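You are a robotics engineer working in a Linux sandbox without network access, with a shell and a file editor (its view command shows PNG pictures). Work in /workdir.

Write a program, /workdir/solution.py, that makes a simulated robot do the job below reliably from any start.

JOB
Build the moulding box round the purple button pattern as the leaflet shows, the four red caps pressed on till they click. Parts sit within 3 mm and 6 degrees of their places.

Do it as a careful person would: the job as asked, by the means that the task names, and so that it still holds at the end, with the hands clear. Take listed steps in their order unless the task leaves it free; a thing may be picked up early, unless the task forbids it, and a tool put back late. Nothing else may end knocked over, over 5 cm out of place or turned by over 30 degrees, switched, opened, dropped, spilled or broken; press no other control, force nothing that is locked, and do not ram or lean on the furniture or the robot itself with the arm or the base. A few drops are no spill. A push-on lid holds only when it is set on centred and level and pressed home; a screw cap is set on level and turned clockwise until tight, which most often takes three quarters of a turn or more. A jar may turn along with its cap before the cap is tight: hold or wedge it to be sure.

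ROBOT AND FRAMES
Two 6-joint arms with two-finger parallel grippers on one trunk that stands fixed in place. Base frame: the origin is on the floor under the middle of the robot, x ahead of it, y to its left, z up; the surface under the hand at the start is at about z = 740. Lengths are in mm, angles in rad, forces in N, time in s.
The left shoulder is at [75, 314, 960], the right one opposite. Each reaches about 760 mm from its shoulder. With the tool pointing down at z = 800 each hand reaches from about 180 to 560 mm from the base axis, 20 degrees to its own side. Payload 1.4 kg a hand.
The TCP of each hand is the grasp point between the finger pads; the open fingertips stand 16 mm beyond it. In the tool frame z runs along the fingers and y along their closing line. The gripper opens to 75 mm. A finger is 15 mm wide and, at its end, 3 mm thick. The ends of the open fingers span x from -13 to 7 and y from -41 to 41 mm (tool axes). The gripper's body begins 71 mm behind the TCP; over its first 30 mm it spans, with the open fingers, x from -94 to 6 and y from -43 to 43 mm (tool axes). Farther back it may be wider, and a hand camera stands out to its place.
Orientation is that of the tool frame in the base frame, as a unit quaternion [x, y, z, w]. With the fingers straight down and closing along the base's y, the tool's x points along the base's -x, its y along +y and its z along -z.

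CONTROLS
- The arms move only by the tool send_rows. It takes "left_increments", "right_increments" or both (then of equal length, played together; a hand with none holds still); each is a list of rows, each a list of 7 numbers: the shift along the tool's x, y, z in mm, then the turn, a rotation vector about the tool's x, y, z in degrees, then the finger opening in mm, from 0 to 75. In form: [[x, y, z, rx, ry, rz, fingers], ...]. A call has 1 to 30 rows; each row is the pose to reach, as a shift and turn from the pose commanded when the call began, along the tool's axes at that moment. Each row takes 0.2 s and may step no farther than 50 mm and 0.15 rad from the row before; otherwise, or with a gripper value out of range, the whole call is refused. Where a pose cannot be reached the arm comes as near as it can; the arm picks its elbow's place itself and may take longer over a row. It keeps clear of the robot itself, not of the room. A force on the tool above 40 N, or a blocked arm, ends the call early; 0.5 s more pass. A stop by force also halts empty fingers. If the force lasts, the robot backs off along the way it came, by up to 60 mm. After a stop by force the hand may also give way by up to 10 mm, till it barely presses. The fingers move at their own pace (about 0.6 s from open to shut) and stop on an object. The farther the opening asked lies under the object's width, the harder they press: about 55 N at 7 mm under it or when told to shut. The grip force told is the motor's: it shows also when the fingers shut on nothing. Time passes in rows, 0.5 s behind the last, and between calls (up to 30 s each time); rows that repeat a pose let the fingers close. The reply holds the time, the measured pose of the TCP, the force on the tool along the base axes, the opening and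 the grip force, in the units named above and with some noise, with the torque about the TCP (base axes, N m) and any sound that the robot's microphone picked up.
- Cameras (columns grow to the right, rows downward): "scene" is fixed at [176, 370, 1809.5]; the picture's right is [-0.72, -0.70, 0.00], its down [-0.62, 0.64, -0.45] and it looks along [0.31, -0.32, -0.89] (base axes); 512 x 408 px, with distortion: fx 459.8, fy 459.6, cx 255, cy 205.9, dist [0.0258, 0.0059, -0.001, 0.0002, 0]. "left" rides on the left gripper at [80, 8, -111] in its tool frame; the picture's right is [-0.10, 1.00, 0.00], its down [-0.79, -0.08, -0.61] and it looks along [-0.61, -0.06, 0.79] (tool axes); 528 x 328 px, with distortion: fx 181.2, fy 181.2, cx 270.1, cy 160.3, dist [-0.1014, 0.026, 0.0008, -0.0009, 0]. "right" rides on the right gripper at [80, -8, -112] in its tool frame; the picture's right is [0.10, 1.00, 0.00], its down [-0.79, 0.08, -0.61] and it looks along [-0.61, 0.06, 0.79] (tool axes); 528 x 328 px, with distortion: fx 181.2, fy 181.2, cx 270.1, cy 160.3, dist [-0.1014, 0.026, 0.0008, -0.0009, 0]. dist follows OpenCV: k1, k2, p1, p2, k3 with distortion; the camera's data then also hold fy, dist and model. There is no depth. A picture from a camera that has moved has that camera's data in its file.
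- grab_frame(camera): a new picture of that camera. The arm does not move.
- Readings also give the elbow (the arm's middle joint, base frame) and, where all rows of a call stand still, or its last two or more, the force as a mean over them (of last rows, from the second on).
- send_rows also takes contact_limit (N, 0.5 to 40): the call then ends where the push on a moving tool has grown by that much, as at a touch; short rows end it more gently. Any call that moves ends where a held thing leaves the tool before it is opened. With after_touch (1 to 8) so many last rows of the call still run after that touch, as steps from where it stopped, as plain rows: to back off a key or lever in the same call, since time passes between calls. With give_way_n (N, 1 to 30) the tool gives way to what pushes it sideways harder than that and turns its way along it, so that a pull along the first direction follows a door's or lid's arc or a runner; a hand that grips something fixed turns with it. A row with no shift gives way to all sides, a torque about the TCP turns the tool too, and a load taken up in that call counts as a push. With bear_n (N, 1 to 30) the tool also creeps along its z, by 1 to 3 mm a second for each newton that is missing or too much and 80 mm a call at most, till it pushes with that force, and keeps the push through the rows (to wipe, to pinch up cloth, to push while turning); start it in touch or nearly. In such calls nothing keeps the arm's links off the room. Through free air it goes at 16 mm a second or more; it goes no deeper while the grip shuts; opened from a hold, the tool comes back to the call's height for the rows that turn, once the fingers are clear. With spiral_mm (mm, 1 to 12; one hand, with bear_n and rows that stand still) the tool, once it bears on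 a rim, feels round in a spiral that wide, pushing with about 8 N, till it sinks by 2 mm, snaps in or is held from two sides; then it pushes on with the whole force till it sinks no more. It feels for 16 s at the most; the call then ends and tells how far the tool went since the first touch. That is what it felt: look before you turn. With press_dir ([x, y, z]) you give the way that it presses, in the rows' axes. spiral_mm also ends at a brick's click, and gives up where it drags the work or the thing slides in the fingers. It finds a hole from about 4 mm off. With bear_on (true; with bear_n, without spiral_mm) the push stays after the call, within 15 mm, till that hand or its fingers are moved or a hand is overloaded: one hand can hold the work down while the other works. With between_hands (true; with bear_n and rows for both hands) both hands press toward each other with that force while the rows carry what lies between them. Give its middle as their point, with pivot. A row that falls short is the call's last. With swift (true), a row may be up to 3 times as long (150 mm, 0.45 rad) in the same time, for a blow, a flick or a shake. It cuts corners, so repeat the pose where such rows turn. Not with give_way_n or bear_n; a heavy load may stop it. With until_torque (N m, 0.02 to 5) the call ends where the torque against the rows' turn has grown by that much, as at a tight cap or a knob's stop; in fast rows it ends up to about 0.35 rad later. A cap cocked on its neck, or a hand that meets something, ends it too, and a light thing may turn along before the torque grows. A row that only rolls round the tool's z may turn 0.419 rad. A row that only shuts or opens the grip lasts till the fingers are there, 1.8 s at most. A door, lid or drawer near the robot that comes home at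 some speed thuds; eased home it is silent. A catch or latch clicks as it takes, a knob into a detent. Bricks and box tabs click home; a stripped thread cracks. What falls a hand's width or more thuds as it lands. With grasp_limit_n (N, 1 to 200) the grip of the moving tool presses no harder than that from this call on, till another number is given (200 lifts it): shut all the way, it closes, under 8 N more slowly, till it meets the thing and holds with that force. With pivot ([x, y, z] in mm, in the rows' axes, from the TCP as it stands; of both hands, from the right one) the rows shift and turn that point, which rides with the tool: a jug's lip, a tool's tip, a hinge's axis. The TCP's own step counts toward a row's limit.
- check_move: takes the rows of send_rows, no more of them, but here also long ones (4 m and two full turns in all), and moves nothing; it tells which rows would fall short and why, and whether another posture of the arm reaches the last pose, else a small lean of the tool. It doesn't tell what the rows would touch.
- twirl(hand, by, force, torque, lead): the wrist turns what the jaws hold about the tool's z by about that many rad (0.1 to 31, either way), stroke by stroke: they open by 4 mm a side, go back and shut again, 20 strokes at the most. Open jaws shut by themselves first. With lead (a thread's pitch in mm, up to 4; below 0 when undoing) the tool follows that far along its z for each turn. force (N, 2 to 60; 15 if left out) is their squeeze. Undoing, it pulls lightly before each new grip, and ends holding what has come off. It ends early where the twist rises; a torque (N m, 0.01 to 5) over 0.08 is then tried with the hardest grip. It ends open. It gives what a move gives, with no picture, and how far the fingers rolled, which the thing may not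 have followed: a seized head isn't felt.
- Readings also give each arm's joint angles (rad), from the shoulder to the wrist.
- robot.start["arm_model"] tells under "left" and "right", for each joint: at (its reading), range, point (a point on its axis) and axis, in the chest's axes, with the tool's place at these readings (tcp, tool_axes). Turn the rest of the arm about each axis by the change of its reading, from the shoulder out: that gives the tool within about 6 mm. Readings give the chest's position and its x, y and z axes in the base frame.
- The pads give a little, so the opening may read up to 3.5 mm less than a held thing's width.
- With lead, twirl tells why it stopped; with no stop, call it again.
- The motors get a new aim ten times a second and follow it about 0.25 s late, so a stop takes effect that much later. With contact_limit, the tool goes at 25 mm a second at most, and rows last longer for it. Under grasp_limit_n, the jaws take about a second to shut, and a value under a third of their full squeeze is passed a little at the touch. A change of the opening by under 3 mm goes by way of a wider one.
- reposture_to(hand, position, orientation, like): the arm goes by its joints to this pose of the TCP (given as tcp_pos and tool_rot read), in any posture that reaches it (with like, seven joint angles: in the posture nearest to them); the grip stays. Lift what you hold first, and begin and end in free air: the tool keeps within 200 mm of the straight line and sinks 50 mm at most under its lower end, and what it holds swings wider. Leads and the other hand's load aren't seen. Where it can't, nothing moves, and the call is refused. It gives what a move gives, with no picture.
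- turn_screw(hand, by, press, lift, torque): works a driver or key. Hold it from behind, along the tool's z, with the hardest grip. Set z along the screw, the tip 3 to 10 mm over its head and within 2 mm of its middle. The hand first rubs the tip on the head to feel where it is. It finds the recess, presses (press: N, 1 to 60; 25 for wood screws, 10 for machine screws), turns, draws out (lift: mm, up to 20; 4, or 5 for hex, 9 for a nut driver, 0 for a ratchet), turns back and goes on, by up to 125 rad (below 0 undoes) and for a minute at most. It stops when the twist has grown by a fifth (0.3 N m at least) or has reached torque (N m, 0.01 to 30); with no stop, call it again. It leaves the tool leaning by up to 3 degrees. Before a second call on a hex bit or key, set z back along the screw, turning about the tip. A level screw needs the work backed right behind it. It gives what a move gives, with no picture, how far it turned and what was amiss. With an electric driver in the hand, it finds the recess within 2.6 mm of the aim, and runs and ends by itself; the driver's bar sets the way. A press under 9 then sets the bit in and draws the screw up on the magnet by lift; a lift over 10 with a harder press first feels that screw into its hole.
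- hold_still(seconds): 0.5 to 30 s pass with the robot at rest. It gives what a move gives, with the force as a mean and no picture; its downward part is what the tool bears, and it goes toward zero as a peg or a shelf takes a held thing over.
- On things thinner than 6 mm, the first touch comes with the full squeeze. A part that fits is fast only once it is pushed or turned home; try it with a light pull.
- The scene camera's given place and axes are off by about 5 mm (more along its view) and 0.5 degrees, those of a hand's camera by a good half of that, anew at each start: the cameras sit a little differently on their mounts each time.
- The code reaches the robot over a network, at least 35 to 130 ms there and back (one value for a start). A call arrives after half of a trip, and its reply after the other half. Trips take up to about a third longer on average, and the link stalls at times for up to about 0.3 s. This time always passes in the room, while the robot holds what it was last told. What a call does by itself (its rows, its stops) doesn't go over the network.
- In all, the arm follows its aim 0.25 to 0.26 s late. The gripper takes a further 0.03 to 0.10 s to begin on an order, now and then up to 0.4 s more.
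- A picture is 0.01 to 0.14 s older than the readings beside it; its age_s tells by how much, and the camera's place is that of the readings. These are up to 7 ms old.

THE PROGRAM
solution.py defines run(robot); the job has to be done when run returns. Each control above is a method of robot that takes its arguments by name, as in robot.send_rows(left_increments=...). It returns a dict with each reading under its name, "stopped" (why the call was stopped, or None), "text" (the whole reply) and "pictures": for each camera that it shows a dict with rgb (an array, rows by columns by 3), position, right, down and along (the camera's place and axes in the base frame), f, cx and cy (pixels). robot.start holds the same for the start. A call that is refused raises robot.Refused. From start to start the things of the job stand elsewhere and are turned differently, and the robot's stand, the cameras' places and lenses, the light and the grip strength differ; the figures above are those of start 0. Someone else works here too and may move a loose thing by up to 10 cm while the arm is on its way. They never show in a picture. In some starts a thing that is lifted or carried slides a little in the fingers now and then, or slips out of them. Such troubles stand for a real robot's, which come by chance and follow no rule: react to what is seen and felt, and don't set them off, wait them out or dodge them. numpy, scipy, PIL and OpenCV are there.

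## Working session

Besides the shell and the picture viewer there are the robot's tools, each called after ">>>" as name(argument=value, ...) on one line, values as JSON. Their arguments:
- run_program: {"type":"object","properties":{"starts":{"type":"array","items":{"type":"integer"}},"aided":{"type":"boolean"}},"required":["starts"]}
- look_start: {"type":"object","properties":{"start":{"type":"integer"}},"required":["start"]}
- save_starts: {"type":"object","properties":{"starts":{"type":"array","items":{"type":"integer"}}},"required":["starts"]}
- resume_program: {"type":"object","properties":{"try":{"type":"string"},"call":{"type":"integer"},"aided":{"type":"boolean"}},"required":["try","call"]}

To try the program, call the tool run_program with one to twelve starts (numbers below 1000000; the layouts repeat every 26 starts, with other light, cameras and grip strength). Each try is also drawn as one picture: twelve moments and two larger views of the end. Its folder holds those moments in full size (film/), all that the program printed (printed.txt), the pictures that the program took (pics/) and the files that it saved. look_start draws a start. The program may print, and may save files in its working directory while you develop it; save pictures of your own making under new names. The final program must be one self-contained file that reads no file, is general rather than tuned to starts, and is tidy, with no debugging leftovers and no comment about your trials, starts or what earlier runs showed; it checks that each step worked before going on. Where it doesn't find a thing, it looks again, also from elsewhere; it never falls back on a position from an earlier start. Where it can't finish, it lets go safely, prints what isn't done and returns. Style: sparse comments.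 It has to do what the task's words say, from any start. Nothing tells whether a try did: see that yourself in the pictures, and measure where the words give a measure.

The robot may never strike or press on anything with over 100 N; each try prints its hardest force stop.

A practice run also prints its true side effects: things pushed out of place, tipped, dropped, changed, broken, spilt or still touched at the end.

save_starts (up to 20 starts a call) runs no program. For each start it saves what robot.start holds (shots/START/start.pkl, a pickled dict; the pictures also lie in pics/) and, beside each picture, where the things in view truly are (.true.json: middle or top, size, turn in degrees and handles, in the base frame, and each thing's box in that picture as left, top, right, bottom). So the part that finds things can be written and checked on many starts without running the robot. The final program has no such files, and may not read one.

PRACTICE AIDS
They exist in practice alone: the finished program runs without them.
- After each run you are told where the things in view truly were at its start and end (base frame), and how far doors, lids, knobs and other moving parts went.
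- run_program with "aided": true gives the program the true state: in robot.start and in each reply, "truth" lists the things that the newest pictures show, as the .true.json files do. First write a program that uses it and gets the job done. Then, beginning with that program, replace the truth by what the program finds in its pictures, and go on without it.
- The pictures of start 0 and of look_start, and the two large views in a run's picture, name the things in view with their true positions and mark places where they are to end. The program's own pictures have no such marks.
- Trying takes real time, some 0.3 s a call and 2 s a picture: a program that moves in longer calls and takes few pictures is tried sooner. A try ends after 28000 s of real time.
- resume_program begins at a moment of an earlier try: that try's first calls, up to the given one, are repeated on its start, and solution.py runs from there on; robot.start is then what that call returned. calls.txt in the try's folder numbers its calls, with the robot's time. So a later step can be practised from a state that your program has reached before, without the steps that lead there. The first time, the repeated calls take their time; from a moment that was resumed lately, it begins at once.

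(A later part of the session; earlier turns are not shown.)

>>> run_program(starts=[2,10,11,20,3,5,9,13,14,16,17,21], aided=true)

```text
start 2: the program ran to its end; ended at 327 s after 253 calls; force stops 0; side effects: none; picture: runs/017_start2/film.png
truly, at the start (base frame, mm): purple button pattern middle [334.0, -63.0, 758.0], turned 109.0 degrees; green locating cone middle [338.0, 158.0, 759.0], turned -73.0 degrees; notched mould wall middle [545.0, 275.0, 773.0], turned -90.0 degrees; short mould wall middle [425.0, 275.0, 773.0], turned -90.0 degrees; green locating cone middle [355.0, -166.0, 759.0], turned -38.0 degrees; notched mould wall middle [605.0, 275.0, 773.0], turned -90.0 degrees; short mould wall middle [485.0, 275.0, 773.0], turned -90.0 degrees; grey sprue bridge middle [574.0, -288.0, 757.0], turned 178.0 degrees; yellow sprue pin middle [392.0, -320.0, 784.0], turned 158.0 degrees; red post cap middle [486.0, -216.0, 756.0], turned -106.0 degrees; red post cap middle [330.0, -331.0, 756.0], turned 177.0 degrees; red post cap middle [380.0, -243.0, 756.0], turned -60.0 degrees; red post cap middle [465.0, -395.0, 747.0], turned 9.0 degrees; slotted mould base middle [515.0, 30.0, 786.0], turned -90.0 degrees; mould work board middle [580.0, 30.0, 757.0], turned -90.0 degrees
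truly, at the end (base frame, mm): purple button pattern middle [334.0, -63.0, 758.0], turned 109.0 degrees; green locating cone middle [514.0, 84.0, 779.0], turned -2.0 degrees; notched mould wall middle [545.0, 275.0, 773.0], turned -90.0 degrees; short mould wall middle [425.0, 275.0, 773.0], turned -90.0 degrees; green locating cone middle [355.0, -166.0, 759.0], turned -38.0 degrees; short mould wall middle [485.0, 275.0, 773.0], turned -90.0 degrees; grey sprue bridge middle [574.0, -289.0, 757.0], turned 178.0 degrees; yellow sprue pin middle [392.0, -320.0, 784.0], turned 158.0 degrees; red post cap middle [486.0, -216.0, 756.0], turned -106.0 degrees; red post cap middle [330.0, -331.0, 756.0], turned 177.0 degrees; red post cap middle [380.0, -243.0, 756.0], turned -60.0 degrees; red post cap middle [465.0, -395.0, 747.0], turned 9.0 degrees; slotted mould base middle [515.0, 30.0, 786.0], turned -90.0 degrees; mould work board middle [580.0, 30.0, 757.0], turned -90.0 degrees; mould leaflet middle [744.0, 30.0, 882.0], turned -90.0 degrees
cpu 62 calls 253

start 10: the program ran to its end; ended at 420 s after 308 calls; force stops 0; side effects: none; picture: runs/017_start10/film.png
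truly, at the start (base frame, mm): purple button pattern middle [336.0, 285.0, 758.0], turned -177.0 degrees; green locating cone middle [399.0, 84.0, 759.0], turned -99.0 degrees; notched mould wall middle [545.0, 375.0, 773.0], turned -90.0 degrees; short mould wall middle [425.0, 375.0, 773.0], turned -90.0 degrees; green locating cone middle [324.0, 207.0, 759.0], turned -88.0 degrees; notched mould wall middle [605.0, 375.0, 773.0], turned -90.0 degrees; short mould wall middle [485.0, 375.0, 773.0], turned -90.0 degrees; grey sprue bridge middle [629.0, -212.0, 759.0], turned 106.0 degrees; yellow sprue pin middle [362.0, -45.0, 784.0], turned -145.0 degrees; red post cap middle [306.0, 162.0, 752.0], turned -151.0 degrees; red post cap middle [308.0, 69.0, 753.0], turned -85.0 degrees; red post cap middle [498.0, -6.0, 756.0], turned -13.0 degrees; red post cap middle [466.0, -104.0, 756.0], turned -156.0 degrees; slotted mould base middle [515.0, 130.0, 786.0], turned -90.0 degrees
truly, at the end (base frame, mm): purple button pattern middle [336.0, 285.0, 758.0], turned -177.0 degrees; green locating cone middle [541.0, 193.0, 778.0], turned -61.0 degrees; notched mould wall middle [545.0, 375.0, 773.0], turned -90.0 degrees; short mould wall middle [425.0, 375.0, 773.0], turned -90.0 degrees; green locating cone middle [324.0, 207.0, 759.0], turned -88.0 degrees; notched mould wall middle [605.0, 375.0, 773.0], turned -90.0 degrees; short mould wall middle [485.0, 375.0, 773.0], turned -90.0 degrees; grey sprue bridge middle [629.0, -212.0, 759.0], turned 106.0 degrees; yellow sprue pin middle [362.0, -45.0, 784.0], turned -145.0 degrees; red post cap middle [305.0, 162.0, 752.0], turned -152.0 degrees; red post cap middle [308.0, 69.0, 753.0], turned -85.0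 degrees; red post cap middle [498.0, -6.0, 756.0], turned -13.0 degrees; red post cap middle [466.0, -104.0, 756.0], turned -156.0 degrees; slotted mould base middle [515.0, 129.0, 786.0], turned -90.0 degrees; mould work board middle [580.0, 130.0, 757.0], turned -90.0 degrees; mould leaflet middle [744.0, 130.0, 882.0], turned -90.0 degrees
cpu 66 calls 308

start 11: the program ran to its end; ended at 376 s after 281 calls; force stops 0; side effects: none; picture: runs/017_start11/film.png
truly, at the start (base frame, mm): purple button pattern middle [315.0, -20.0, 758.0], turned -90.0 degrees; green locating cone middle [253.0, -147.0, 750.0], turned -173.0 degrees; notched mould wall middle [495.0, 225.0, 773.0], turned -90.0 degrees; short mould wall middle [375.0, 225.0, 773.0], turned -90.0 degrees; green locating cone middle [456.0, -215.0, 759.0], turned -134.0 degrees; notched mould wall middle [555.0, 225.0, 773.0], turned -90.0 degrees; short mould wall middle [435.0, 225.0, 773.0], turned -90.0 degrees; grey sprue bridge middle [498.0, -339.0, 757.0], turned 6.0 degrees; yellow sprue pin middle [344.0, -384.0, 784.0], turned -14.0 degrees; red post cap middle [563.0, -188.0, 756.0], turned -64.0 degrees; red post cap middle [390.0, -369.0, 756.0], turned -171.0 degrees; red post cap middle [298.0, -158.0, 756.0], turned -75.0 degrees; red post cap middle [569.0, -329.0, 756.0], turned 80.0 degrees; slotted mould base middle [465.0, -20.0, 786.0], turned -90.0 degrees; mould work board middle [530.0, -20.0, 757.0], turned -90.0 degrees; mould leaflet middle [694.0, -20.0, 882.0], turned -90.0 degrees
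truly, at the end (base frame, mm): purple button pattern middle [315.0, -20.0, 758.0], turned -90.0 degrees; green locating cone middle [253.0, -147.0, 750.0], turned -173.0 degrees; notched mould wall middle [495.0, 225.0, 773.0], turned -90.0 degrees; short mould wall middle [375.0, 225.0, 773.0], turned -90.0 degrees; green locating cone middle [465.0, 34.0, 779.0], turned -110.0 degrees; notched mould wall middle [555.0, 225.0, 773.0], turned -90.0 degrees; short mould wall middle [435.0, 225.0, 773.0], turned -90.0 degrees; grey sprue bridge middle [498.0, -339.0, 757.0], turned 6.0 degrees; yellow sprue pin middle [344.0, -384.0, 784.0], turned -14.0 degrees; red post cap middle [563.0, -188.0, 756.0], turned -64.0 degrees; red post cap middle [390.0, -369.0, 756.0], turned -171.0 degrees; red post cap middle [298.0, -158.0, 756.0], turned -75.0 degrees; red post cap middle [569.0, -329.0, 756.0], turned 80.0 degrees; slotted mould base middle [465.0, -20.0, 786.0], turned -90.0 degrees; mould work board middle [530.0, -20.0, 757.0], turned -90.0 degrees; mould leaflet middle [694.0, -20.0, 882.0], turned -90.0 degrees
cpu 73 calls 281

start 20: the program ran to its end; ended at 387 s after 238 calls; force stops 0; side effects: none; picture: runs/017_start20/film.png
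truly, at the start (base frame, mm): purple button pattern middle [346.0, 66.0, 758.0], turned -63.0 degrees; green locating cone middle [361.0, 295.0, 759.0], turned 103.0 degrees; notched mould wall middle [545.0, 225.0, 773.0], turned -90.0 degrees; short mould wall middle [425.0, 225.0, 773.0], turned -90.0 degrees; green locating cone middle [618.0, -252.0, 759.0], turned 124.0 degrees; notched mould wall middle [605.0, 225.0, 773.0], turned -90.0 degrees; short mould wall middle [485.0, 225.0, 773.0], turned -90.0 degrees; grey sprue bridge middle [633.0, -331.0, 759.0], turned 117.0 degrees; yellow sprue pin middle [466.0, -387.0, 784.0], turned 1.0 degrees; red post cap middle [591.0, -184.0, 756.0], turned 129.0 degrees; red post cap middle [305.0, -158.0, 752.0], turned -56.0 degrees; red post cap middle [306.0, -240.0, 752.0], turned 59.0 degrees; red post cap middle [434.0, -153.0, 756.0], turned 10.0 degrees
truly, at the end (base frame, mm): purple button pattern middle [346.0, 66.0, 758.0], turned -63.0 degrees; green locating cone middle [361.0, 295.0, 759.0], turned 103.0 degrees; notched mould wall middle [545.0, 225.0, 773.0], turned -90.0 degrees; short mould wall middle [425.0, 225.0, 773.0], turned -90.0 degrees; green locating cone middle [618.0, -252.0, 759.0], turned 124.0 degrees; notched mould wall middle [605.0, 225.0, 773.0], turned -90.0 degrees; short mould wall middle [485.0, 225.0, 773.0], turned -90.0 degrees; grey sprue bridge middle [633.0, -331.0, 759.0], turned 117.0 degrees; yellow sprue pin middle [466.0, -387.0, 784.0], turned 1.0 degrees; red post cap middle [463.0, 48.0, 824.0], turned 147.0 degrees; red post cap middle [567.0, 48.0, 824.0], turned 85.0 degrees; red post cap middle [463.0, -88.0, 824.0], turned 148.0 degrees;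 red post cap middle [567.0, -88.0, 824.0], turned -55.0 degrees; slotted mould base middle [515.0, -20.0, 786.0], turned -90.0 degrees; mould work board middle [580.0, -20.0, 757.0], turned -90.0 degrees; mould leaflet middle [744.0, -20.0, 882.0], turned -90.0 degrees
cpu 82 calls 238

start 3: the program ran to its end; ended at 761 s after 397 calls; force stops 0; side effects: none; picture: runs/017_start3/film.png
truly, at the start (base frame, mm): purple button pattern middle [328.0, -49.0, 758.0], turned -3.0 degrees; green locating cone middle [381.0, 55.0, 759.0], turned 152.0 degrees; notched mould wall middle [545.0, 175.0, 773.0], turned -90.0 degrees; short mould wall middle [425.0, 175.0, 773.0], turned -90.0 degrees; green locating cone middle [606.0, -194.0, 759.0], turned 150.0 degrees; notched mould wall middle [605.0, 175.0, 773.0], turned -90.0 degrees; short mould wall middle [485.0, 175.0, 773.0], turned -90.0 degrees; grey sprue bridge middle [383.0, -427.0, 759.0], turned -114.0 degrees; yellow sprue pin middle [556.0, -327.0, 784.0], turned 97.0 degrees; red post cap middle [472.0, -216.0, 756.0], turned 95.0 degrees; red post cap middle [387.0, -206.0, 756.0], turned -86.0 degrees; red post cap middle [486.0, -285.0, 756.0], turned 104.0 degrees; red post cap middle [621.0, -320.0, 756.0], turned 98.0 degrees; slotted mould base middle [515.0, -70.0, 786.0], turned -90.0 degrees; mould work board middle [580.0, -70.0, 757.0], turned -90.0 degrees
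truly, at the end (base frame, mm): purple button pattern middle [328.0, -49.0, 758.0], turned -3.0 degrees; green locating cone middle [381.0, 55.0, 759.0], turned 152.0 degrees; notched mould wall middle [545.0, 175.0, 773.0], turned -90.0 degrees; short mould wall middle [425.0, 175.0, 773.0], turned -90.0 degrees; green locating cone middle [606.0, -194.0, 759.0], turned 150.0 degrees; notched mould wall middle [605.0, 175.0, 773.0], turned -90.0 degrees; short mould wall middle [485.0, 175.0, 773.0], turned -90.0 degrees; grey sprue bridge middle [383.0, -427.0, 759.0], turned -114.0 degrees; yellow sprue pin middle [556.0, -327.0, 784.0], turned 97.0 degrees; red post cap middle [568.0, -138.0, 824.0], turned 90.0 degrees; red post cap middle [568.0, -2.0, 824.0], turned -52.0 degrees; red post cap middle [464.0, -2.0, 824.0], turned 130.0 degrees; red post cap middle [621.0, -320.0, 756.0], turned 98.0 degrees; mould work board middle [580.0, -70.0, 757.0], turned -90.0 degrees; slotted mould base middle [516.0, -70.0, 786.0], turned -90.0 degrees; mould leaflet middle [744.0, -70.0, 882.0], turned -90.0 degrees
Traceback (most recent call last):
  File "solution.py", line 1913, in run
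    try: f(TAP)
         ~^^^^^
  File "solution.py", line 1952, in run
    goal = tool @ arm.in_hand; kind = arm.held.kind; arm.snapped = False
                  ^^^^^^^^^^^
AttributeError: 'NoneType' object has no attribute 'in_hand'

cpu 139 calls 397

start 5: the program ran to its end; ended at 902 s after 604 calls; force stops 0; side effects: none; picture: runs/017_start5/film.png
truly, at the start (base frame, mm): purple button pattern middle [412.0, 2.0, 758.0], turned -170.0 degrees; green locating cone middle [454.0, 306.0, 759.0], turned 57.0 degrees; notched mould wall middle [595.0, 225.0, 773.0], turned -90.0 degrees; short mould wall middle [475.0, 225.0, 773.0], turned -90.0 degrees; green locating cone middle [456.0, 102.0, 759.0], turned -162.0 degrees; notched mould wall middle [655.0, 225.0, 773.0], turned -90.0 degrees; short mould wall middle [535.0, 225.0, 773.0], turned -90.0 degrees; grey sprue bridge middle [629.0, -287.0, 759.0], turned 143.0 degrees; yellow sprue pin middle [662.0, -184.0, 784.0], turned 65.0 degrees; red post cap middle [557.0, -160.0, 756.0], turned -167.0 degrees; red post cap middle [498.0, -193.0, 756.0], turned 171.0 degrees; red post cap middle [403.0, -95.0, 756.0], turned 48.0 degrees; red post cap middle [388.0, -153.0, 756.0], turned -118.0 degrees
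truly, at the end (base frame, mm): purple button pattern middle [414.0, 2.0, 758.0], turned -170.0 degrees; green locating cone middle [456.0, 306.0, 759.0], turned 57.0 degrees; notched mould wall middle [597.0, 225.0, 773.0], turned -90.0 degrees; short mould wall middle [477.0, 225.0, 773.0], turned -90.0 degrees; green locating cone middle [458.0, 102.0, 759.0], turned -162.0 degrees; notched mould wall middle [657.0, 225.0, 773.0], turned -90.0 degrees; short mould wall middle [537.0, 225.0, 773.0], turned -90.0 degrees; grey sprue bridge middle [631.0, -287.0, 759.0], turned 143.0 degrees; yellow sprue pin middle [664.0, -184.0, 784.0], turned 65.0 degrees; red post cap middle [515.0, 48.0, 824.0], turned -110.0 degrees; red post cap middle [519.0, -184.0, 763.0], turned -1.0 degrees; red post cap middle [619.0, -88.0, 824.0], turned 77.0 degrees; red post cap middle [620.0, 48.0, 825.0], turned -125.0 degrees; slotted mould base middle [567.0, -20.0, 786.0], turned -90.0 degrees; mould work board middle [632.0, -20.0, 757.0], turned -90.0 degrees; mould leaflet middle [796.0, -19.0, 882.0], turned -90.0 degrees
Traceback (most recent call last):
  File "solution.py", line 1913, in run
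    try: f(TAP)
         ~^^^^^
  File "solution.py", line 1952, in run
    goal = tool @ arm.in_hand; kind = arm.held.kind; arm.snapped = False
                  ^^^^^^^^^^^
AttributeError: 'NoneType' object has no attribute 'in_hand'

cpu 141 calls 604

start 9: the program ran to its end; ended at 390 s after 301 calls; force stops 0; side effects: none; picture: runs/017_start9/film.png
truly, at the start (base frame, mm): purple button pattern middle [411.0, -294.0, 758.0], turned 154.0 degrees; green locating cone middle [580.0, 125.0, 759.0], turned 144.0 degrees; notched mould wall middle [595.0, 225.0, 773.0], turned -90.0 degrees; short mould wall middle [475.0, 225.0, 773.0], turned -90.0 degrees; green locating cone middle [462.0, -356.0, 759.0], turned 2.0 degrees; notched mould wall middle [655.0, 225.0, 773.0], turned -90.0 degrees; short mould wall middle [535.0, 225.0, 773.0], turned -90.0 degrees; grey sprue bridge middle [658.0, -357.0, 756.0], turned -175.0 degrees; yellow sprue pin middle [651.0, -191.0, 784.0], turned -64.0 degrees; red post cap middle [570.0, -252.0, 756.0], turned -55.0 degrees; red post cap middle [509.0, -382.0, 756.0], turned 144.0 degrees; red post cap middle [561.0, -201.0, 756.0], turned 161.0 degrees; red post cap middle [575.0, -353.0, 756.0], turned 169.0 degrees
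truly, at the end (base frame, mm): purple button pattern middle [565.0, -17.0, 776.0], turned -89.0 degrees; green locating cone middle [580.0, 125.0, 759.0], turned 144.0 degrees; notched mould wall middle [595.0, 225.0, 773.0], turned -90.0 degrees; short mould wall middle [475.0, 225.0, 773.0], turned -90.0 degrees; green locating cone middle [462.0, -356.0, 759.0], turned 2.0 degrees; notched mould wall middle [655.0, 225.0, 773.0], turned -90.0 degrees; short mould wall middle [535.0, 225.0, 773.0], turned -90.0 degrees; grey sprue bridge middle [658.0, -357.0, 756.0], turned -175.0 degrees; yellow sprue pin middle [651.0, -191.0, 784.0], turned -64.0 degrees; red post cap middle [570.0, -252.0, 756.0], turned -55.0 degrees; red post cap middle [509.0, -382.0, 756.0], turned 144.0 degrees; red post cap middle [561.0, -201.0, 756.0], turned 161.0 degrees; red post cap middle [575.0, -353.0, 756.0], turned 169.0 degrees; slotted mould base middle [565.0, -20.0, 786.0], turned -90.0 degrees; mould work board middle [630.0, -20.0, 757.0], turned -90.0 degrees; mould leaflet middle [794.0, -20.0, 882.0], turned -90.0 degrees
cpu 84 calls 301

start 13: the program ran to its end; ended at 840 s after 683 calls; force stops 0; side effects: none; picture: runs/017_start13/film.png
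truly, at the start (base frame, mm): purple button pattern middle [365.0, 57.0, 758.0], turned -73.0 degrees; green locating cone middle [298.0, -78.0, 750.0], turned -178.0 degrees; notched mould wall middle [545.0, 175.0, 773.0], turned -90.0 degrees; short mould wall middle [425.0, 175.0, 773.0], turned -90.0 degrees; green locating cone middle [447.0, -213.0, 759.0], turned -102.0 degrees; notched mould wall middle [605.0, 175.0, 773.0], turned -90.0 degrees; short mould wall middle [485.0, 175.0, 773.0], turned -90.0 degrees; grey sprue bridge middle [621.0, -392.0, 759.0], turned 150.0 degrees; yellow sprue pin middle [537.0, -231.0, 784.0], turned -46.0 degrees; red post cap middle [319.0, -174.0, 756.0], turned -62.0 degrees; red post cap middle [477.0, -343.0, 756.0], turned -55.0 degrees; red post cap middle [481.0, -287.0, 756.0], turned 59.0 degrees; red post cap middle [364.0, -435.0, 756.0], turned 82.0 degrees
truly, at the end (base frame, mm): purple button pattern middle [518.0, -71.0, 776.0], turned 90.0 degrees; green locating cone middle [298.0, -78.0, 750.0], turned -178.0 degrees; notched mould wall middle [545.0, 175.0, 773.0], turned -90.0 degrees; short mould wall middle [425.0, 175.0, 773.0], turned -90.0 degrees; green locating cone middle [447.0, -213.0, 759.0], turned -102.0 degrees; notched mould wall middle [605.0, 175.0, 773.0], turned -90.0 degrees; short mould wall middle [485.0, 175.0, 773.0], turned -90.0 degrees; grey sprue bridge middle [621.0, -392.0, 759.0], turned 150.0 degrees; yellow sprue pin middle [537.0, -231.0, 784.0], turned -46.0 degrees; red post cap middle [319.0, -174.0, 756.0], turned -62.0 degrees; red post cap middle [477.0, -343.0, 756.0], turned -55.0 degrees; red post cap middle [481.0, -287.0, 756.0], turned 59.0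 degrees; red post cap middle [364.0, -435.0, 756.0], turned 82.0 degrees; slotted mould base middle [515.0, -71.0, 786.0], turned -90.0 degrees; mould work board middle [580.0, -70.0, 757.0], turned -90.0 degrees; mould leaflet middle [744.0, -70.0, 882.0], turned -90.0 degrees
cpu 93 calls 683

start 14: the program ran to its end; ended at 366 s after 276 calls; force stops 0; side effects: none; picture: runs/017_start14/film.png
truly, at the start (base frame, mm): purple button pattern middle [345.0, 46.0, 758.0], turned -148.0 degrees; green locating cone middle [406.0, 246.0, 759.0], turned -97.0 degrees; notched mould wall middle [545.0, 175.0, 773.0], turned -90.0 degrees; short mould wall middle [425.0, 175.0, 773.0], turned -90.0 degrees; green locating cone middle [400.0, -208.0, 759.0], turned -65.0 degrees; notched mould wall middle [605.0, 175.0, 773.0], turned -90.0 degrees; short mould wall middle [485.0, 175.0, 773.0], turned -90.0 degrees; grey sprue bridge middle [605.0, -387.0, 757.0], turned 178.0 degrees; yellow sprue pin middle [329.0, -390.0, 784.0], turned -58.0 degrees; red post cap middle [310.0, -152.0, 754.0], turned 153.0 degrees; red post cap middle [322.0, -308.0, 756.0], turned -13.0 degrees; red post cap middle [399.0, -247.0, 756.0], turned 95.0 degrees; red post cap middle [399.0, -446.0, 753.0], turned -138.0 degrees; slotted mould base middle [515.0, -70.0, 786.0], turned -90.0 degrees; mould work board middle [580.0, -70.0, 757.0], turned -90.0 degrees; mould leaflet middle [744.0, -70.0, 882.0], turned -90.0 degrees
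truly, at the end (base frame, mm): purple button pattern middle [345.0, 46.0, 758.0], turned -148.0 degrees; green locating cone middle [406.0, 246.0, 759.0], turned -97.0 degrees; notched mould wall middle [545.0, 175.0, 773.0], turned -90.0 degrees; short mould wall middle [515.0, -231.0, 752.0], turned -168.0 degrees; green locating cone middle [400.0, -208.0, 759.0], turned -65.0 degrees; notched mould wall middle [605.0, 175.0, 773.0], turned -90.0 degrees; short mould wall middle [485.0, 175.0, 773.0], turned -90.0 degrees; grey sprue bridge middle [605.0, -388.0, 757.0], turned 178.0 degrees; yellow sprue pin middle [329.0, -390.0, 784.0], turned -58.0 degrees; red post cap middle [309.0, -152.0, 753.0], turned 153.0 degrees; red post cap middle [322.0, -308.0, 756.0], turned -13.0 degrees; red post cap middle [399.0, -247.0, 756.0], turned 95.0 degrees; red post cap middle [399.0, -446.0, 753.0], turned -138.0 degrees; slotted mould base middle [515.0, -70.0, 786.0], turned -90.0 degrees; mould work board middle [580.0, -70.0, 757.0], turned -90.0 degrees; mould leaflet middle [744.0, -70.0, 882.0], turned -90.0 degrees
cpu 59 calls 276

start 16: the program ran to its end; ended at 854 s after 625 calls; force stops 0; side effects: none; picture: runs/017_start16/film.png
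truly, at the start (base frame, mm): purple button pattern middle [385.0, 44.0, 758.0], turned -80.0 degrees; green locating cone middle [402.0, 338.0, 759.0], turned -7.0 degrees; notched mould wall middle [595.0, 325.0, 773.0], turned -90.0 degrees; short mould wall middle [475.0, 325.0, 773.0], turned -90.0 degrees; green locating cone middle [368.0, 285.0, 759.0], turned -82.0 degrees; notched mould wall middle [655.0, 325.0, 773.0], turned -90.0 degrees; short mould wall middle [535.0, 325.0, 773.0], turned -90.0 degrees; grey sprue bridge middle [647.0, -180.0, 759.0], turned 75.0 degrees; yellow sprue pin middle [436.0, -279.0, 784.0], turned -159.0 degrees; red post cap middle [439.0, -211.0, 756.0], turned 9.0 degrees; red post cap middle [609.0, -324.0, 747.0], turned 107.0 degrees; red post cap middle [545.0, -131.0, 756.0], turned -11.0 degrees; red post cap middle [444.0, 134.0, 756.0], turned 22.0 degrees; slotted mould base middle [565.0, 80.0, 786.0], turned -90.0 degrees; mould work board middle [630.0, 80.0, 757.0], turned -90.0 degrees
truly, at the end (base frame, mm): purple button pattern middle [385.0, 44.0, 758.0], turned -80.0 degrees; notched mould wall middle [595.0, 325.0, 773.0], turned -90.0 degrees; short mould wall middle [568.0, 66.0, 774.0], turned 98.0 degrees; green locating cone middle [368.0, 285.0, 759.0], turned -82.0 degrees; notched mould wall middle [655.0, 325.0, 773.0], turned -90.0 degrees; short mould wall middle [535.0, 325.0, 773.0], turned -90.0 degrees; grey sprue bridge middle [647.0, -180.0, 759.0], turned 75.0 degrees; yellow sprue pin middle [436.0, -279.0, 784.0], turned -159.0 degrees; red post cap middle [439.0, -211.0, 756.0], turned 9.0 degrees; red post cap middle [609.0, -324.0, 747.0], turned 107.0 degrees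; red post cap middle [545.0, -131.0, 756.0], turned -11.0 degrees; red post cap middle [444.0, 134.0, 756.0], turned 22.0 degrees; slotted mould base middle [565.0, 80.0, 786.0], turned -90.0 degrees; mould work board middle [630.0, 80.0, 757.0], turned -90.0 degrees; mould leaflet middle [794.0, 80.0, 882.0], turned -90.0 degrees
cpu 74 calls 625

start 17: the program ran to its end; ended at 385 s after 317 calls; force stops 0; side effects: none; picture: runs/017_start17/film.png
truly, at the start (base frame, mm): purple button pattern middle [412.0, 265.0, 758.0], turned -83.0 degrees; green locating cone middle [621.0, 205.0, 759.0], turned 150.0 degrees; notched mould wall middle [595.0, 325.0, 773.0], turned -90.0 degrees; short mould wall middle [475.0, 325.0, 773.0], turned -90.0 degrees; green locating cone middle [423.0, 97.0, 759.0], turned -60.0 degrees; notched mould wall middle [655.0, 325.0, 773.0], turned -90.0 degrees; short mould wall middle [535.0, 325.0, 773.0], turned -90.0 degrees; grey sprue bridge middle [522.0, -174.0, 759.0], turned 91.0 degrees; yellow sprue pin middle [373.0, -41.0, 784.0], turned -113.0 degrees; red post cap middle [407.0, -160.0, 756.0], turned -105.0 degrees; red post cap middle [574.0, -286.0, 756.0], turned -58.0 degrees; red post cap middle [607.0, -57.0, 756.0], turned -177.0 degrees; red post cap middle [645.0, -163.0, 756.0], turned -114.0 degrees; slotted mould base middle [565.0, 80.0, 786.0], turned -90.0 degrees; mould work board middle [630.0, 80.0, 757.0], turned -90.0 degrees
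truly, at the end (base frame, mm): purple button pattern middle [412.0, 265.0, 758.0], turned -83.0 degrees; green locating cone middle [621.0, 205.0, 759.0], turned 150.0 degrees; notched mould wall middle [616.0, 82.0, 826.0], turned -90.0 degrees; short mould wall middle [475.0, 325.0, 773.0], turned -90.0 degrees; green locating cone middle [423.0, 97.0, 759.0], turned -60.0 degrees; notched mould wall middle [655.0, 325.0, 773.0], turned -90.0 degrees; short mould wall middle [535.0, 325.0, 773.0], turned -90.0 degrees; grey sprue bridge middle [522.0, -174.0, 759.0], turned 91.0 degrees; yellow sprue pin middle [373.0, -41.0, 784.0], turned -113.0 degrees; red post cap middle [407.0, -160.0, 756.0], turned -105.0 degrees; red post cap middle [574.0, -286.0, 756.0], turned -58.0 degrees; red post cap middle [607.0, -57.0, 756.0], turned -177.0 degrees; red post cap middle [645.0, -163.0, 756.0], turned -114.0 degrees; slotted mould base middle [564.0, 81.0, 786.0], turned -90.0 degrees; mould work board middle [630.0, 80.0, 757.0], turned -90.0 degrees; mould leaflet middle [794.0, 80.0, 882.0], turned -90.0 degrees
cpu 58 calls 317

start 21: the program ran to its end; ended at 327 s after 266 calls; force stops 0; side effects: none; picture: runs/017_start21/film.png
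truly, at the start (base frame, mm): purple button pattern middle [412.0, -203.0, 758.0], turned -78.0 degrees; green locating cone middle [383.0, 247.0, 759.0], turned -118.0 degrees; notched mould wall middle [595.0, 325.0, 773.0], turned -90.0 degrees; short mould wall middle [475.0, 325.0, 773.0], turned -90.0 degrees; green locating cone middle [565.0, 223.0, 759.0], turned -101.0 degrees; notched mould wall middle [655.0, 325.0, 773.0], turned -90.0 degrees; short mould wall middle [535.0, 325.0, 773.0], turned -90.0 degrees; grey sprue bridge middle [526.0, -284.0, 755.0], turned -173.0 degrees; yellow sprue pin middle [449.0, -280.0, 784.0], turned -69.0 degrees; red post cap middle [648.0, -192.0, 756.0], turned 147.0 degrees; red post cap middle [590.0, -299.0, 752.0], turned 21.0 degrees; red post cap middle [356.0, 173.0, 752.0], turned 71.0 degrees; red post cap middle [537.0, -132.0, 756.0], turned -76.0 degrees
truly, at the end (base frame, mm): purple button pattern middle [412.0, -203.0, 758.0], turned -78.0 degrees; green locating cone middle [383.0, 247.0, 759.0], turned -118.0 degrees; notched mould wall middle [674.0, 82.0, 752.0], turned -90.0 degrees; short mould wall middle [475.0, 325.0, 773.0], turned -90.0 degrees; green locating cone middle [565.0, 223.0, 759.0], turned -101.0 degrees; notched mould wall middle [655.0, 325.0, 773.0], turned -90.0 degrees; short mould wall middle [535.0, 325.0, 773.0], turned -90.0 degrees; grey sprue bridge middle [526.0, -284.0, 755.0], turned -173.0 degrees; yellow sprue pin middle [449.0, -280.0, 784.0], turned -69.0 degrees; red post cap middle [648.0, -192.0, 756.0], turned 147.0 degrees; red post cap middle [590.0, -300.0, 752.0], turned 20.0 degrees; red post cap middle [356.0, 173.0, 752.0], turned 70.0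 degrees; red post cap middle [537.0, -132.0, 756.0], turned -76.0 degrees; slotted mould base middle [564.0, 80.0, 786.0], turned -90.0 degrees; mould work board middle [630.0, 80.0, 757.0], turned -90.0 degrees; mould leaflet middle [794.0, 80.0, 882.0], turned -90.0 degrees
cpu 54 calls 266
```

```bash
cd /workdir; for s in 2 10 11 20 3 5; do echo "--- $s"; grep -E "GOAL|TRIAL|TEXT|CHECK|SLID|Error" runs/017_start$s/trace.txt | sed 's/the commanded pose is now the measured one/CMD=MEAS/' | cut -d']' -f2- | cut -c1-200 | head -24; done
```

```text
--- 2
 GOAL cone [-0. 54. 20.] lean 6.60 ray [  17.71   60.91 -134.33] q [0.3  1.04 1.05 1.03 1.42 1.72]
 TRIAL 11 aimed [-0.17  0.4  -0.55] first [-0.42  0.42] z [-0.14 -6.1 ] seen [-0.24 -0.91 -6.82 -0.25  0.68 -0.62] False
 TRIAL 8 aimed [ 0.57 -0.47 -0.02] first [-0.57  0.06] z [-4.08] seen [-0.34 -0.16 -4.65 -0.05  0.45  0.  ] False
 TRIAL 10 aimed [-0.8  -1.35 -0.04] first [-1.31 -1.13] z [-1.38 -7.25] seen [ 0.09 -0.95 -6.97 -0.01  0.09 -0.07] False
 TRIAL 5 aimed [ 0.07  0.11 -0.19] first [-0.61  0.46] z [-1.6  -7.21] seen [-0.37 -0.8  -6.89  0.16  0.6  -0.11] False
 TRIAL 6 aimed [ 0.04  1.27 -0.1 ] first [-0.02  1.26] z [ 0.19 -6.71] seen [ 0.32 -0.78 -6.85  0.01  0.2  -0.14] False
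 TRIAL 4 aimed [-0.09 -0.42 -0.17] first [-1.38 -0.09] z [-6.5] seen [-0.3  -0.24 -6.65  0.2   0.35 -0.16] False
 TRIAL 8 aimed [-1.39  0.21 -0.5 ] first [-1.51  0.31] z [-0.14 -6.84] seen [-0.18 -0.91 -6.93 -0.07  0.14 -0.44] False
 TRIAL 6 aimed [-0.98  0.51 -0.27] first [-1.28  0.46] z [-0.45 -6.45] seen [-0.3  -0.86 -6.9  -0.08  0.24 -0.29] False
 TRIAL 6 aimed [ 1.78 -0.35 -0.55] first [ 1.51 -0.25] z [-0.22 -0.16 -0.87 -1.68] seen [ 1.78 -1.95  0.46 -0.57  0.68 -0.61] False
 TRIAL 17 aimed [-0.48  0.55 -0.83] first [-0.78  0.53] z [-0.98 -7.01] seen [-0.26 -0.82 -6.97 -0.18  0.36 -0.83] False
 TRIAL 9 aimed [-0.22  0.84 -1.02] first [-0.81  0.29] z [-3.97] seen [-0.36 -0.21 -4.21  0.17  0.5  -1.04] False
 TRIAL 14 aimed [ 1.17 -1.33 -1.26] first [ 0.3 -0.7] z [-0.63 -6.69] seen [ 0.11 -1.04 -6.79  0.19  0.72 -1.28] False
 TRIAL 5 aimed [-0.4   1.52 -0.31] first [-0.61  1.52] z [-0.46 -7.36] seen [ 0.28 -0.86 -6.92 -0.33  0.08 -0.26] False
 TRIAL 10 aimed [-1.42  0.15 -1.09] first [-1.51  0.34] z [-6.73] seen [-0.37 -0.4  -6.92  0.03  0.48 -1.06] False
 TRIAL 11 aimed [ 0.12 -0.07 -0.36] first [-1.15  0.28] z [-6.55] seen [-0.34 -0.19 -6.9   0.2   0.67 -0.45] False
 SLID
 TRIAL 6 aimed [ 0.56  1.34 -0.74] first [0.39 1.34] z [-0.1 -7. ] seen [ 0.15 -1.13 -7.14 -2.05  0.96 -0.7 ] False
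 CHECK 1.00 45 [-0.21 -0.12 -0.88 -0.05 -1.04  0.04]
--- 10
 GOAL cone [-0. 54. 20.] lean 0.66 ray [   9.08   81.81 -135.24] q [0.16 0.88 1.33 0.92 1.57 1.73]
 SLID
 SLID
 TRIAL 15 aimed [ 1.02 -0.1  -0.34] first [ 1.89 -0.27] z [2.95 2.87 2.42 1.78] seen [ 2.44 -1.1   3.37 -1.58 -0.31 -0.8 ] False
 SLID
 TRIAL 7 aimed [ 0.58 -0.05  0.04] first [ 1.85 -0.26] z [3.72 4.04 3.5  2.78] seen [ 2.39 -1.84  5.34 -0.39  0.22 -0.3 ] False
 TRIAL 15 aimed [-0.53 -0.3  -0.89] first [ 1.03 -0.54] z [4.66 4.5  4.25 3.38] seen [ 1.66 -1.95  5.34 -0.74 -0.36 -1.39] False
 TRIAL 7 aimed [-0.41 -1.76  0.3 ] first [ 1.18 -2.07] z [4.57 4.55 4.25 3.54] seen [ 1.78 -2.35  5.3  -1.37 -0.09 -0.24] False
 TRIAL 7 aimed [-1.66  0.89 -0.71] first [-0.02  0.56] z [4.65 4.88 4.3  3.65] seen [ 0.68  0.07  5.08 -1.48  0.2  -0.85] False
 TRIAL 9 aimed [ 0.53 -0.7  -0.29] first [ 2.99 -1.06] z [4.49 4.52 4.01 3.15] seen [ 3.02 -1.56  5.27 -1.61  0.46 -0.6 ] False
 TRIAL 11 aimed [-1.52 -0.77 -0.24] first [ 0.74 -1.14] z [4.61 4.5  4.11 3.22] seen [ 0.82 -1.63  5.11 -1.88  0.78 -0.41] False
 TRIAL 6 aimed [ 1.25 -1.75 -0.16] first [ 3.82 -2.05] z [4.71 4.83 4.09 3.21] seen [ 3.82 -2.41  5.37 -2.07  0.99 -0.42] False
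 TRIAL 9 aimed [ 1.27  0.99 -0.42] first [3.21 0.67] z [4.29 4.41 4.01 3.08] seen [ 3.81  0.23  5.19 -2.82  0.94 -0.42] False
 TRIAL 8 aimed [ 1.53  1.3  -0.88] first [3.8  0.91] z [4.43 4.37 3.86 2.95] seen [ 4.15  0.66  5.09 -2.4   1.31 -0.93] False
 TRIAL 7 aimed [ 0.55  1.38 -0.48] first [2.99 0.87] z [4.82 4.71 3.92 2.91] seen [ 3.26  0.63  5.14 -2.99  1.32 -0.57] False
 TRIAL 9 aimed [-0.3   1.86 -0.33] first [1.72 1.27] z [4.39 4.34 3.67 2.9 ] seen [ 2.01  1.76  4.96 -2.91  1.77 -0.5 ] False
 SLID
 SLID
 TRIAL 22 aimed [-0.67 -0.24 -1.13] first [-0.75 -1.35] z [-3.69 -4.04 -4.91] seen [ 0.07 -2.41 -3.06 -0.67  1.06 -1.38] False
 TRIAL 8 aimed [ 0.1   1.61 -1.73] first [0.86 1.22] z [1.7  1.45 1.02 0.23] seen [ 1.97  0.79  3.37 -1.89  2.3  -1.51] False
 TRIAL 7 aimed [-1.01  1.17 -0.54] first [-0.32  0.53] z [2.15 1.89 1.38 0.31] seen [ 0.7  -0.1   3.2  -3.48  2.67 -0.37] False
 TRIAL 8 aimed [ 0.78  0.57 -1.28] first [1.69 0.06] z [2.27 2.04 1.57 0.35] seen [ 2.81 -0.3   3.42 -3.57  2.28 -1.3 ] False
 CHECK 0.07 60 [ 0.1   0.92  2.93 -1.67  0.17 -0.  ]
--- 11
 TEXT left hand out of reach, approached as far as the arm can: row 15 (row 15: the arm would meet the robot's body; short by 3.0 mm and 0.0 rad)
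 GOAL cone [ 0. 54. 20.] lean 11.70 ray [  14.09  -55.83 -149.22] q [0.55 1.04 1.07 0.96 1.38 1.89]
 TRIAL 9 aimed [0.55 0.53 0.55] first [0.32 0.49] z [-0.75 -7.45] seen [-0.5  -0.23 -6.5  -0.55  0.72  0.56] False
 TRIAL 11 aimed [-0.28 -0.4   0.01] first [-1.34 -0.26] z [-2.52 -7.74] seen [-0.43 -0.12 -6.51 -0.25  0.36 -0.13] False
 TRIAL 12 aimed [1.25 1.07 0.54] first [1.05 1.1 ] z [-0.86 -1.16 -1.84 -2.56] seen [1.15 5.2  0.41 0.96 0.47 0.7 ] False
 TRIAL 18 aimed [ 0.71 -0.1   1.36] first [-0.89 -0.54] z [-4.16] seen [-0.57 -0.44 -2.92 -0.69  0.39  1.37] False
 TRIAL 14 aimed [ 1.02 -0.78 -0.02] first [ 0.1  -0.48] z [-1.45 -7.69] seen [-0.51 -0.23 -6.41 -0.77  0.68  0.13] False
 TRIAL 7 aimed [-0.86  0.68  0.19] first [-1.23  0.78] z [-0.96 -7.94] seen [-0.54 -0.22 -6.49 -0.37  0.5   0.11] False
 TRIAL 18 aimed [-0.18 -0.63 -0.22] first [-1.17 -0.64] z [-4.61] seen [-0.59 -0.78 -4.17 -0.48  0.26 -0.28] False
 TRIAL 5 aimed [1.   0.85 0.14] first [0.66 1.42] z [-0.68 -1.1  -1.8  -2.42] seen [2.53 6.08 0.41 1.51 0.63 0.27] False
 TRIAL 7 aimed [-0.26 -1.37  0.33] first [-0.77 -1.14] z [-3.98] seen [-0.54 -0.99 -3.45 -0.12  0.21  0.35] False
 TRIAL 7 aimed [ 0.64 -1.3  -0.01] first [-1.15 -0.72] z [-5.24] seen [-0.46 -0.94 -4.46 -0.26  0.43  0.04] False
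 TRIAL 5 aimed [ 0.5  -0.51 -0.06] first [-0.78 -0.34] z [-3.82] seen [-0.65 -0.91 -3.95 -0.31  0.39 -0.03] False
 TRIAL 9 aimed [-0.63 -0.66  0.41] first [-1.45 -0.27] z [-1.7  -7.78] seen [-0.4  -0.23 -6.51 -0.15  0.19  0.42] False
 TRIAL 7 aimed [-0.75  0.96  0.99] first [-1.03  1.12] z [-0.89 -1.1  -1.75 -2.39] seen [0.57 5.63 0.46 1.7  0.93 0.95] False
 TRIAL 9 aimed [-0.1   1.33  1.12] first [-0.43  1.84] z [-0.88 -0.7  -1.64 -2.22] seen [0.86 5.67 0.45 1.62 1.   1.01] False
 TRIAL 9 aimed [ 0.41 -0.7   0.69] first [-1.   -1.17] z [-6.89] seen [-0.52 -1.01 -5.99 -0.    0.64  0.7 ] False
 TRIAL 5 aimed [-1.04 -0.02 -0.11] first [-1.44  0.  ] z [-1.36 -7.58] seen [-0.38 -0.1  -6.41 -0.42  0.31 -0.31] False
 CHECK 1.00 60 [ 0.18 -0.67  1.15  1.17 -0.41 -0.07]
--- 20
 GOAL cap [52. 68. 68.] lean 31.29 ray [109.29 -69.43 -71.06] q [ 0.45  0.92  1.11  0.57  1.52 -0.02]
 SLID
 TRIAL 17 aimed [-0.29  2.32  0.01] first [-0.2   2.35] z [ 0.31  0.33 -0.56 -1.5 ] seen [ 3.82 -0.72  0.9   0.26  0.58 -0.22] False
 TRIAL 5 aimed [-1.36  0.13 -0.62] first [-1.71  0.4 ] z [-1.4 -5.9] seen [-0.27 -0.11 -4.94 -0.35  0.19 -0.71] False
 TEXT heard: snap
 CHECK 1.00 90 [ 0.03  0.02  0.2  -0.1  -0.46  0.15]
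 GOAL cap [ 52. -68.  68.] lean 29.31 ray [131.08   6.82 -76.15] q [0.42 0.9  1.12 0.65 1.75 0.37]
 TRIAL 6 aimed [ 2.08  1.77 -0.11] first [2.03 1.78] z [ 0.74  0.62  0.03 -0.91] seen [ 6.94  3.27  0.67 -0.03 -0.51  0.01] False
 TRIAL 6 aimed [-1.59 -0.11 -0.19] first [-1.95 -0.26] z [ 0.14 -4.97] seen [ 0.22  0.06 -5.03 -0.2  -0.01 -0.13] False
 TEXT heard: snap
 CHECK 0.93 85 [ 0.25 -0.   -0.06 -0.09 -0.22  0.43]
 GOAL cap [-52.  68.  68.] lean 24.82 ray [ 88.35  86.83 -86.82] q [ 0.7   0.88  1.14  0.69  1.53 -0.02]
 TRIAL 6 aimed [-1.71  1.51  0.12] first [-2.23  1.59] z [ 0.74  0.6   0.02 -0.93] seen [ 0.93  4.08  0.65  0.18 -0.66  0.16] False
 TRIAL 10 aimed [ 1.81  0.56 -1.52] first [1.45 0.36] z [ 0.93 -4.67] seen [ 0.1   0.36 -4.97 -0.92 -0.05 -1.4 ] False
 TEXT heard: snap
 CHECK 1.00 84 [-0.05  0.12  0.17 -0.    0.15  0.01]
 TEXT right hand out of reach, approached as far as the arm can: row 22 (row 22: the arm would meet the robot's body; short by 8.0 mm and 0.017 rad)
 GOAL cap [-52. -68.  68.] lean 8.36 ray [ -35.8    55.05 -143.53] q [ 0.62  0.86  1.18  1.14  1.68 -1.42]
 TRIAL 7 aimed [ 1.7   1.43 -0.67] first [1.82 1.45] z [ 0.7   0.48  0.02 -0.85] seen [ 2.43  0.92  0.7  -0.63  0.95 -0.34] False
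 TRIAL 12 aimed [ 2.07 -0.46 -0.88] first [1.89 0.38] z [ 0.71  0.43 -0.18 -0.98] seen [ 2.64 -1.34  0.81 -1.37  0.08 -0.37] False
 TEXT heard: snap
 TRIAL 11 aimed [-0.12 -1.54 -2.  ] first [-0.59 -0.98] z [-0.26 -6.13] seen [-0.29 -0.14 -6.   -1.09  0.52 -1.7 ] True
 CHECK 0.96 76 [-0.09  0.41  0.47  2.01  0.69 -0.05]
--- 3
 GOAL cap [52. 68. 68.] lean 36.11 ray [122.6  -58.95 -63.16] q [0.57 0.93 1.12 0.44 1.69 0.16]
 SLID
 SLID
 SLID
 TRIAL 38 aimed [ 1.91  1.51 22.81] first [3.22 0.01] z [10.34 10.8   9.49  6.86] seen [ 2.   -8.02 10.98  0.61  1.8  20.49] False
 SLID
 SLID
 SLID
 SLID
 TRIAL 45 aimed [-0.95  3.02 -4.91] first [-1.02  3.05] z [-0.19 -0.51 -1.34 -2.47] seen [ 0.61  1.88  0.58 -1.99 -3.14 -5.44] False
 SLID
 SLID
 SLID
 SLID
 SLID
 SLID
 SLID
 SLID
 SLID
 TRIAL 44 aimed [-0.18 -0.   -2.24] first [-0.58  0.32] z [-1.81 -5.06] seen [-0.    0.1  -4.38 -2.27 -4.03 -2.35] False
 TEXT heard: snap | stopped in row 3 (left hand): the arm was blocked; CMD=MEAS
 CHECK 1.00 89 [-0.56  0.24  0.53  0.45  0.28  0.28]
 GOAL cap [ 52. -68.  68.] lean 18.45 ray [   1.74  -42.87 -149.03] q [0.15 0.96 1.06 0.99 1.29 1.82]
 TRIAL 12 aimed [-2.1  -1.21 -0.19] first [-1.86 -1.77] z [-0.83 -6.21] seen [ 0.56 -0.57 -6.09  0.17 -0.28 -0.25] False
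--- 5
 GOAL cap [52. 68. 68.] lean 41.88 ray [126.31 -55.32 -45.62] q [0.43 0.96 1.11 0.34 1.62 0.09]
 TRIAL 6 aimed [ 0.71 -2.61 -1.28] first [ 0.74 -2.53] z [-0.9  -1.15 -1.93 -2.88] seen [ 4.33 -4.1   0.66 -0.18 -0.4  -1.88] False
 TRIAL 5 aimed [ 0.41 -1.85 -0.81] first [ 0.5  -1.79] z [-0.5  -0.8  -1.89 -3.07] seen [ 5.01 -3.55  0.64 -0.28 -0.46 -1.27] False
 SLID
 TRIAL 29 aimed [-0.96  0.02 -0.08] first [-1.28  0.2 ] z [-2.14 -5.68] seen [ 0.59 -0.44 -6.    0.77  1.63 -0.3 ] False
 TEXT stopped in row 5 (left hand): the arm was blocked; CMD=MEAS
 TEXT stopped in row 6 (left hand): the arm was blocked; CMD=MEAS
 TEXT stopped in row 7 (left hand): the arm was blocked; CMD=MEAS
 CHECK 0.98 93 [-0.52  0.3   1.77 -0.6   0.3  -0.15]
 GOAL cap [ 52. -68.  68.] lean 34.18 ray [127.01   7.36 -64.15] q [0.42 0.96 1.03 0.48 1.8  0.29]
 SLID
 SLID
 SLID
 SLID
 TRIAL 42 aimed [  1.69   5.48 -29.58] first [ 5.49 10.55] z [18.52 20.23 19.2  16.96] seen [ 15.55  18.12  24.95  -0.57  -2.24 -26.81] False
 TRIAL 46 aimed [2.92 1.13 1.57] first [6.05 3.11] z [18.63 19.62 18.17 14.91] seen [ 7.5   5.17 20.38  1.21 -1.37  2.06] False
 TRIAL 46 aimed [2.39 1.62 2.24] first [5.83 3.35] z [18.97 20.   18.13 13.69] seen [ 8.19  5.08 19.55 -0.4  -1.06  2.56] False
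 TRIAL 46 aimed [5.15 6.44 7.44] first [8.73 9.13] z [16.75 14.57  9.07  1.13] seen [13.89 16.05  4.95  2.29  5.39  9.95] False
 SLID
 SLID
 SLID
 SLID
 TEXT heard: snap
 TRIAL 46 aimed [ 0.19 -2.11 13.54] first [ 0.97 -1.52] z [-7.98] seen [-1.44 -0.35 -5.78 -0.04  0.53 13.87] True
```

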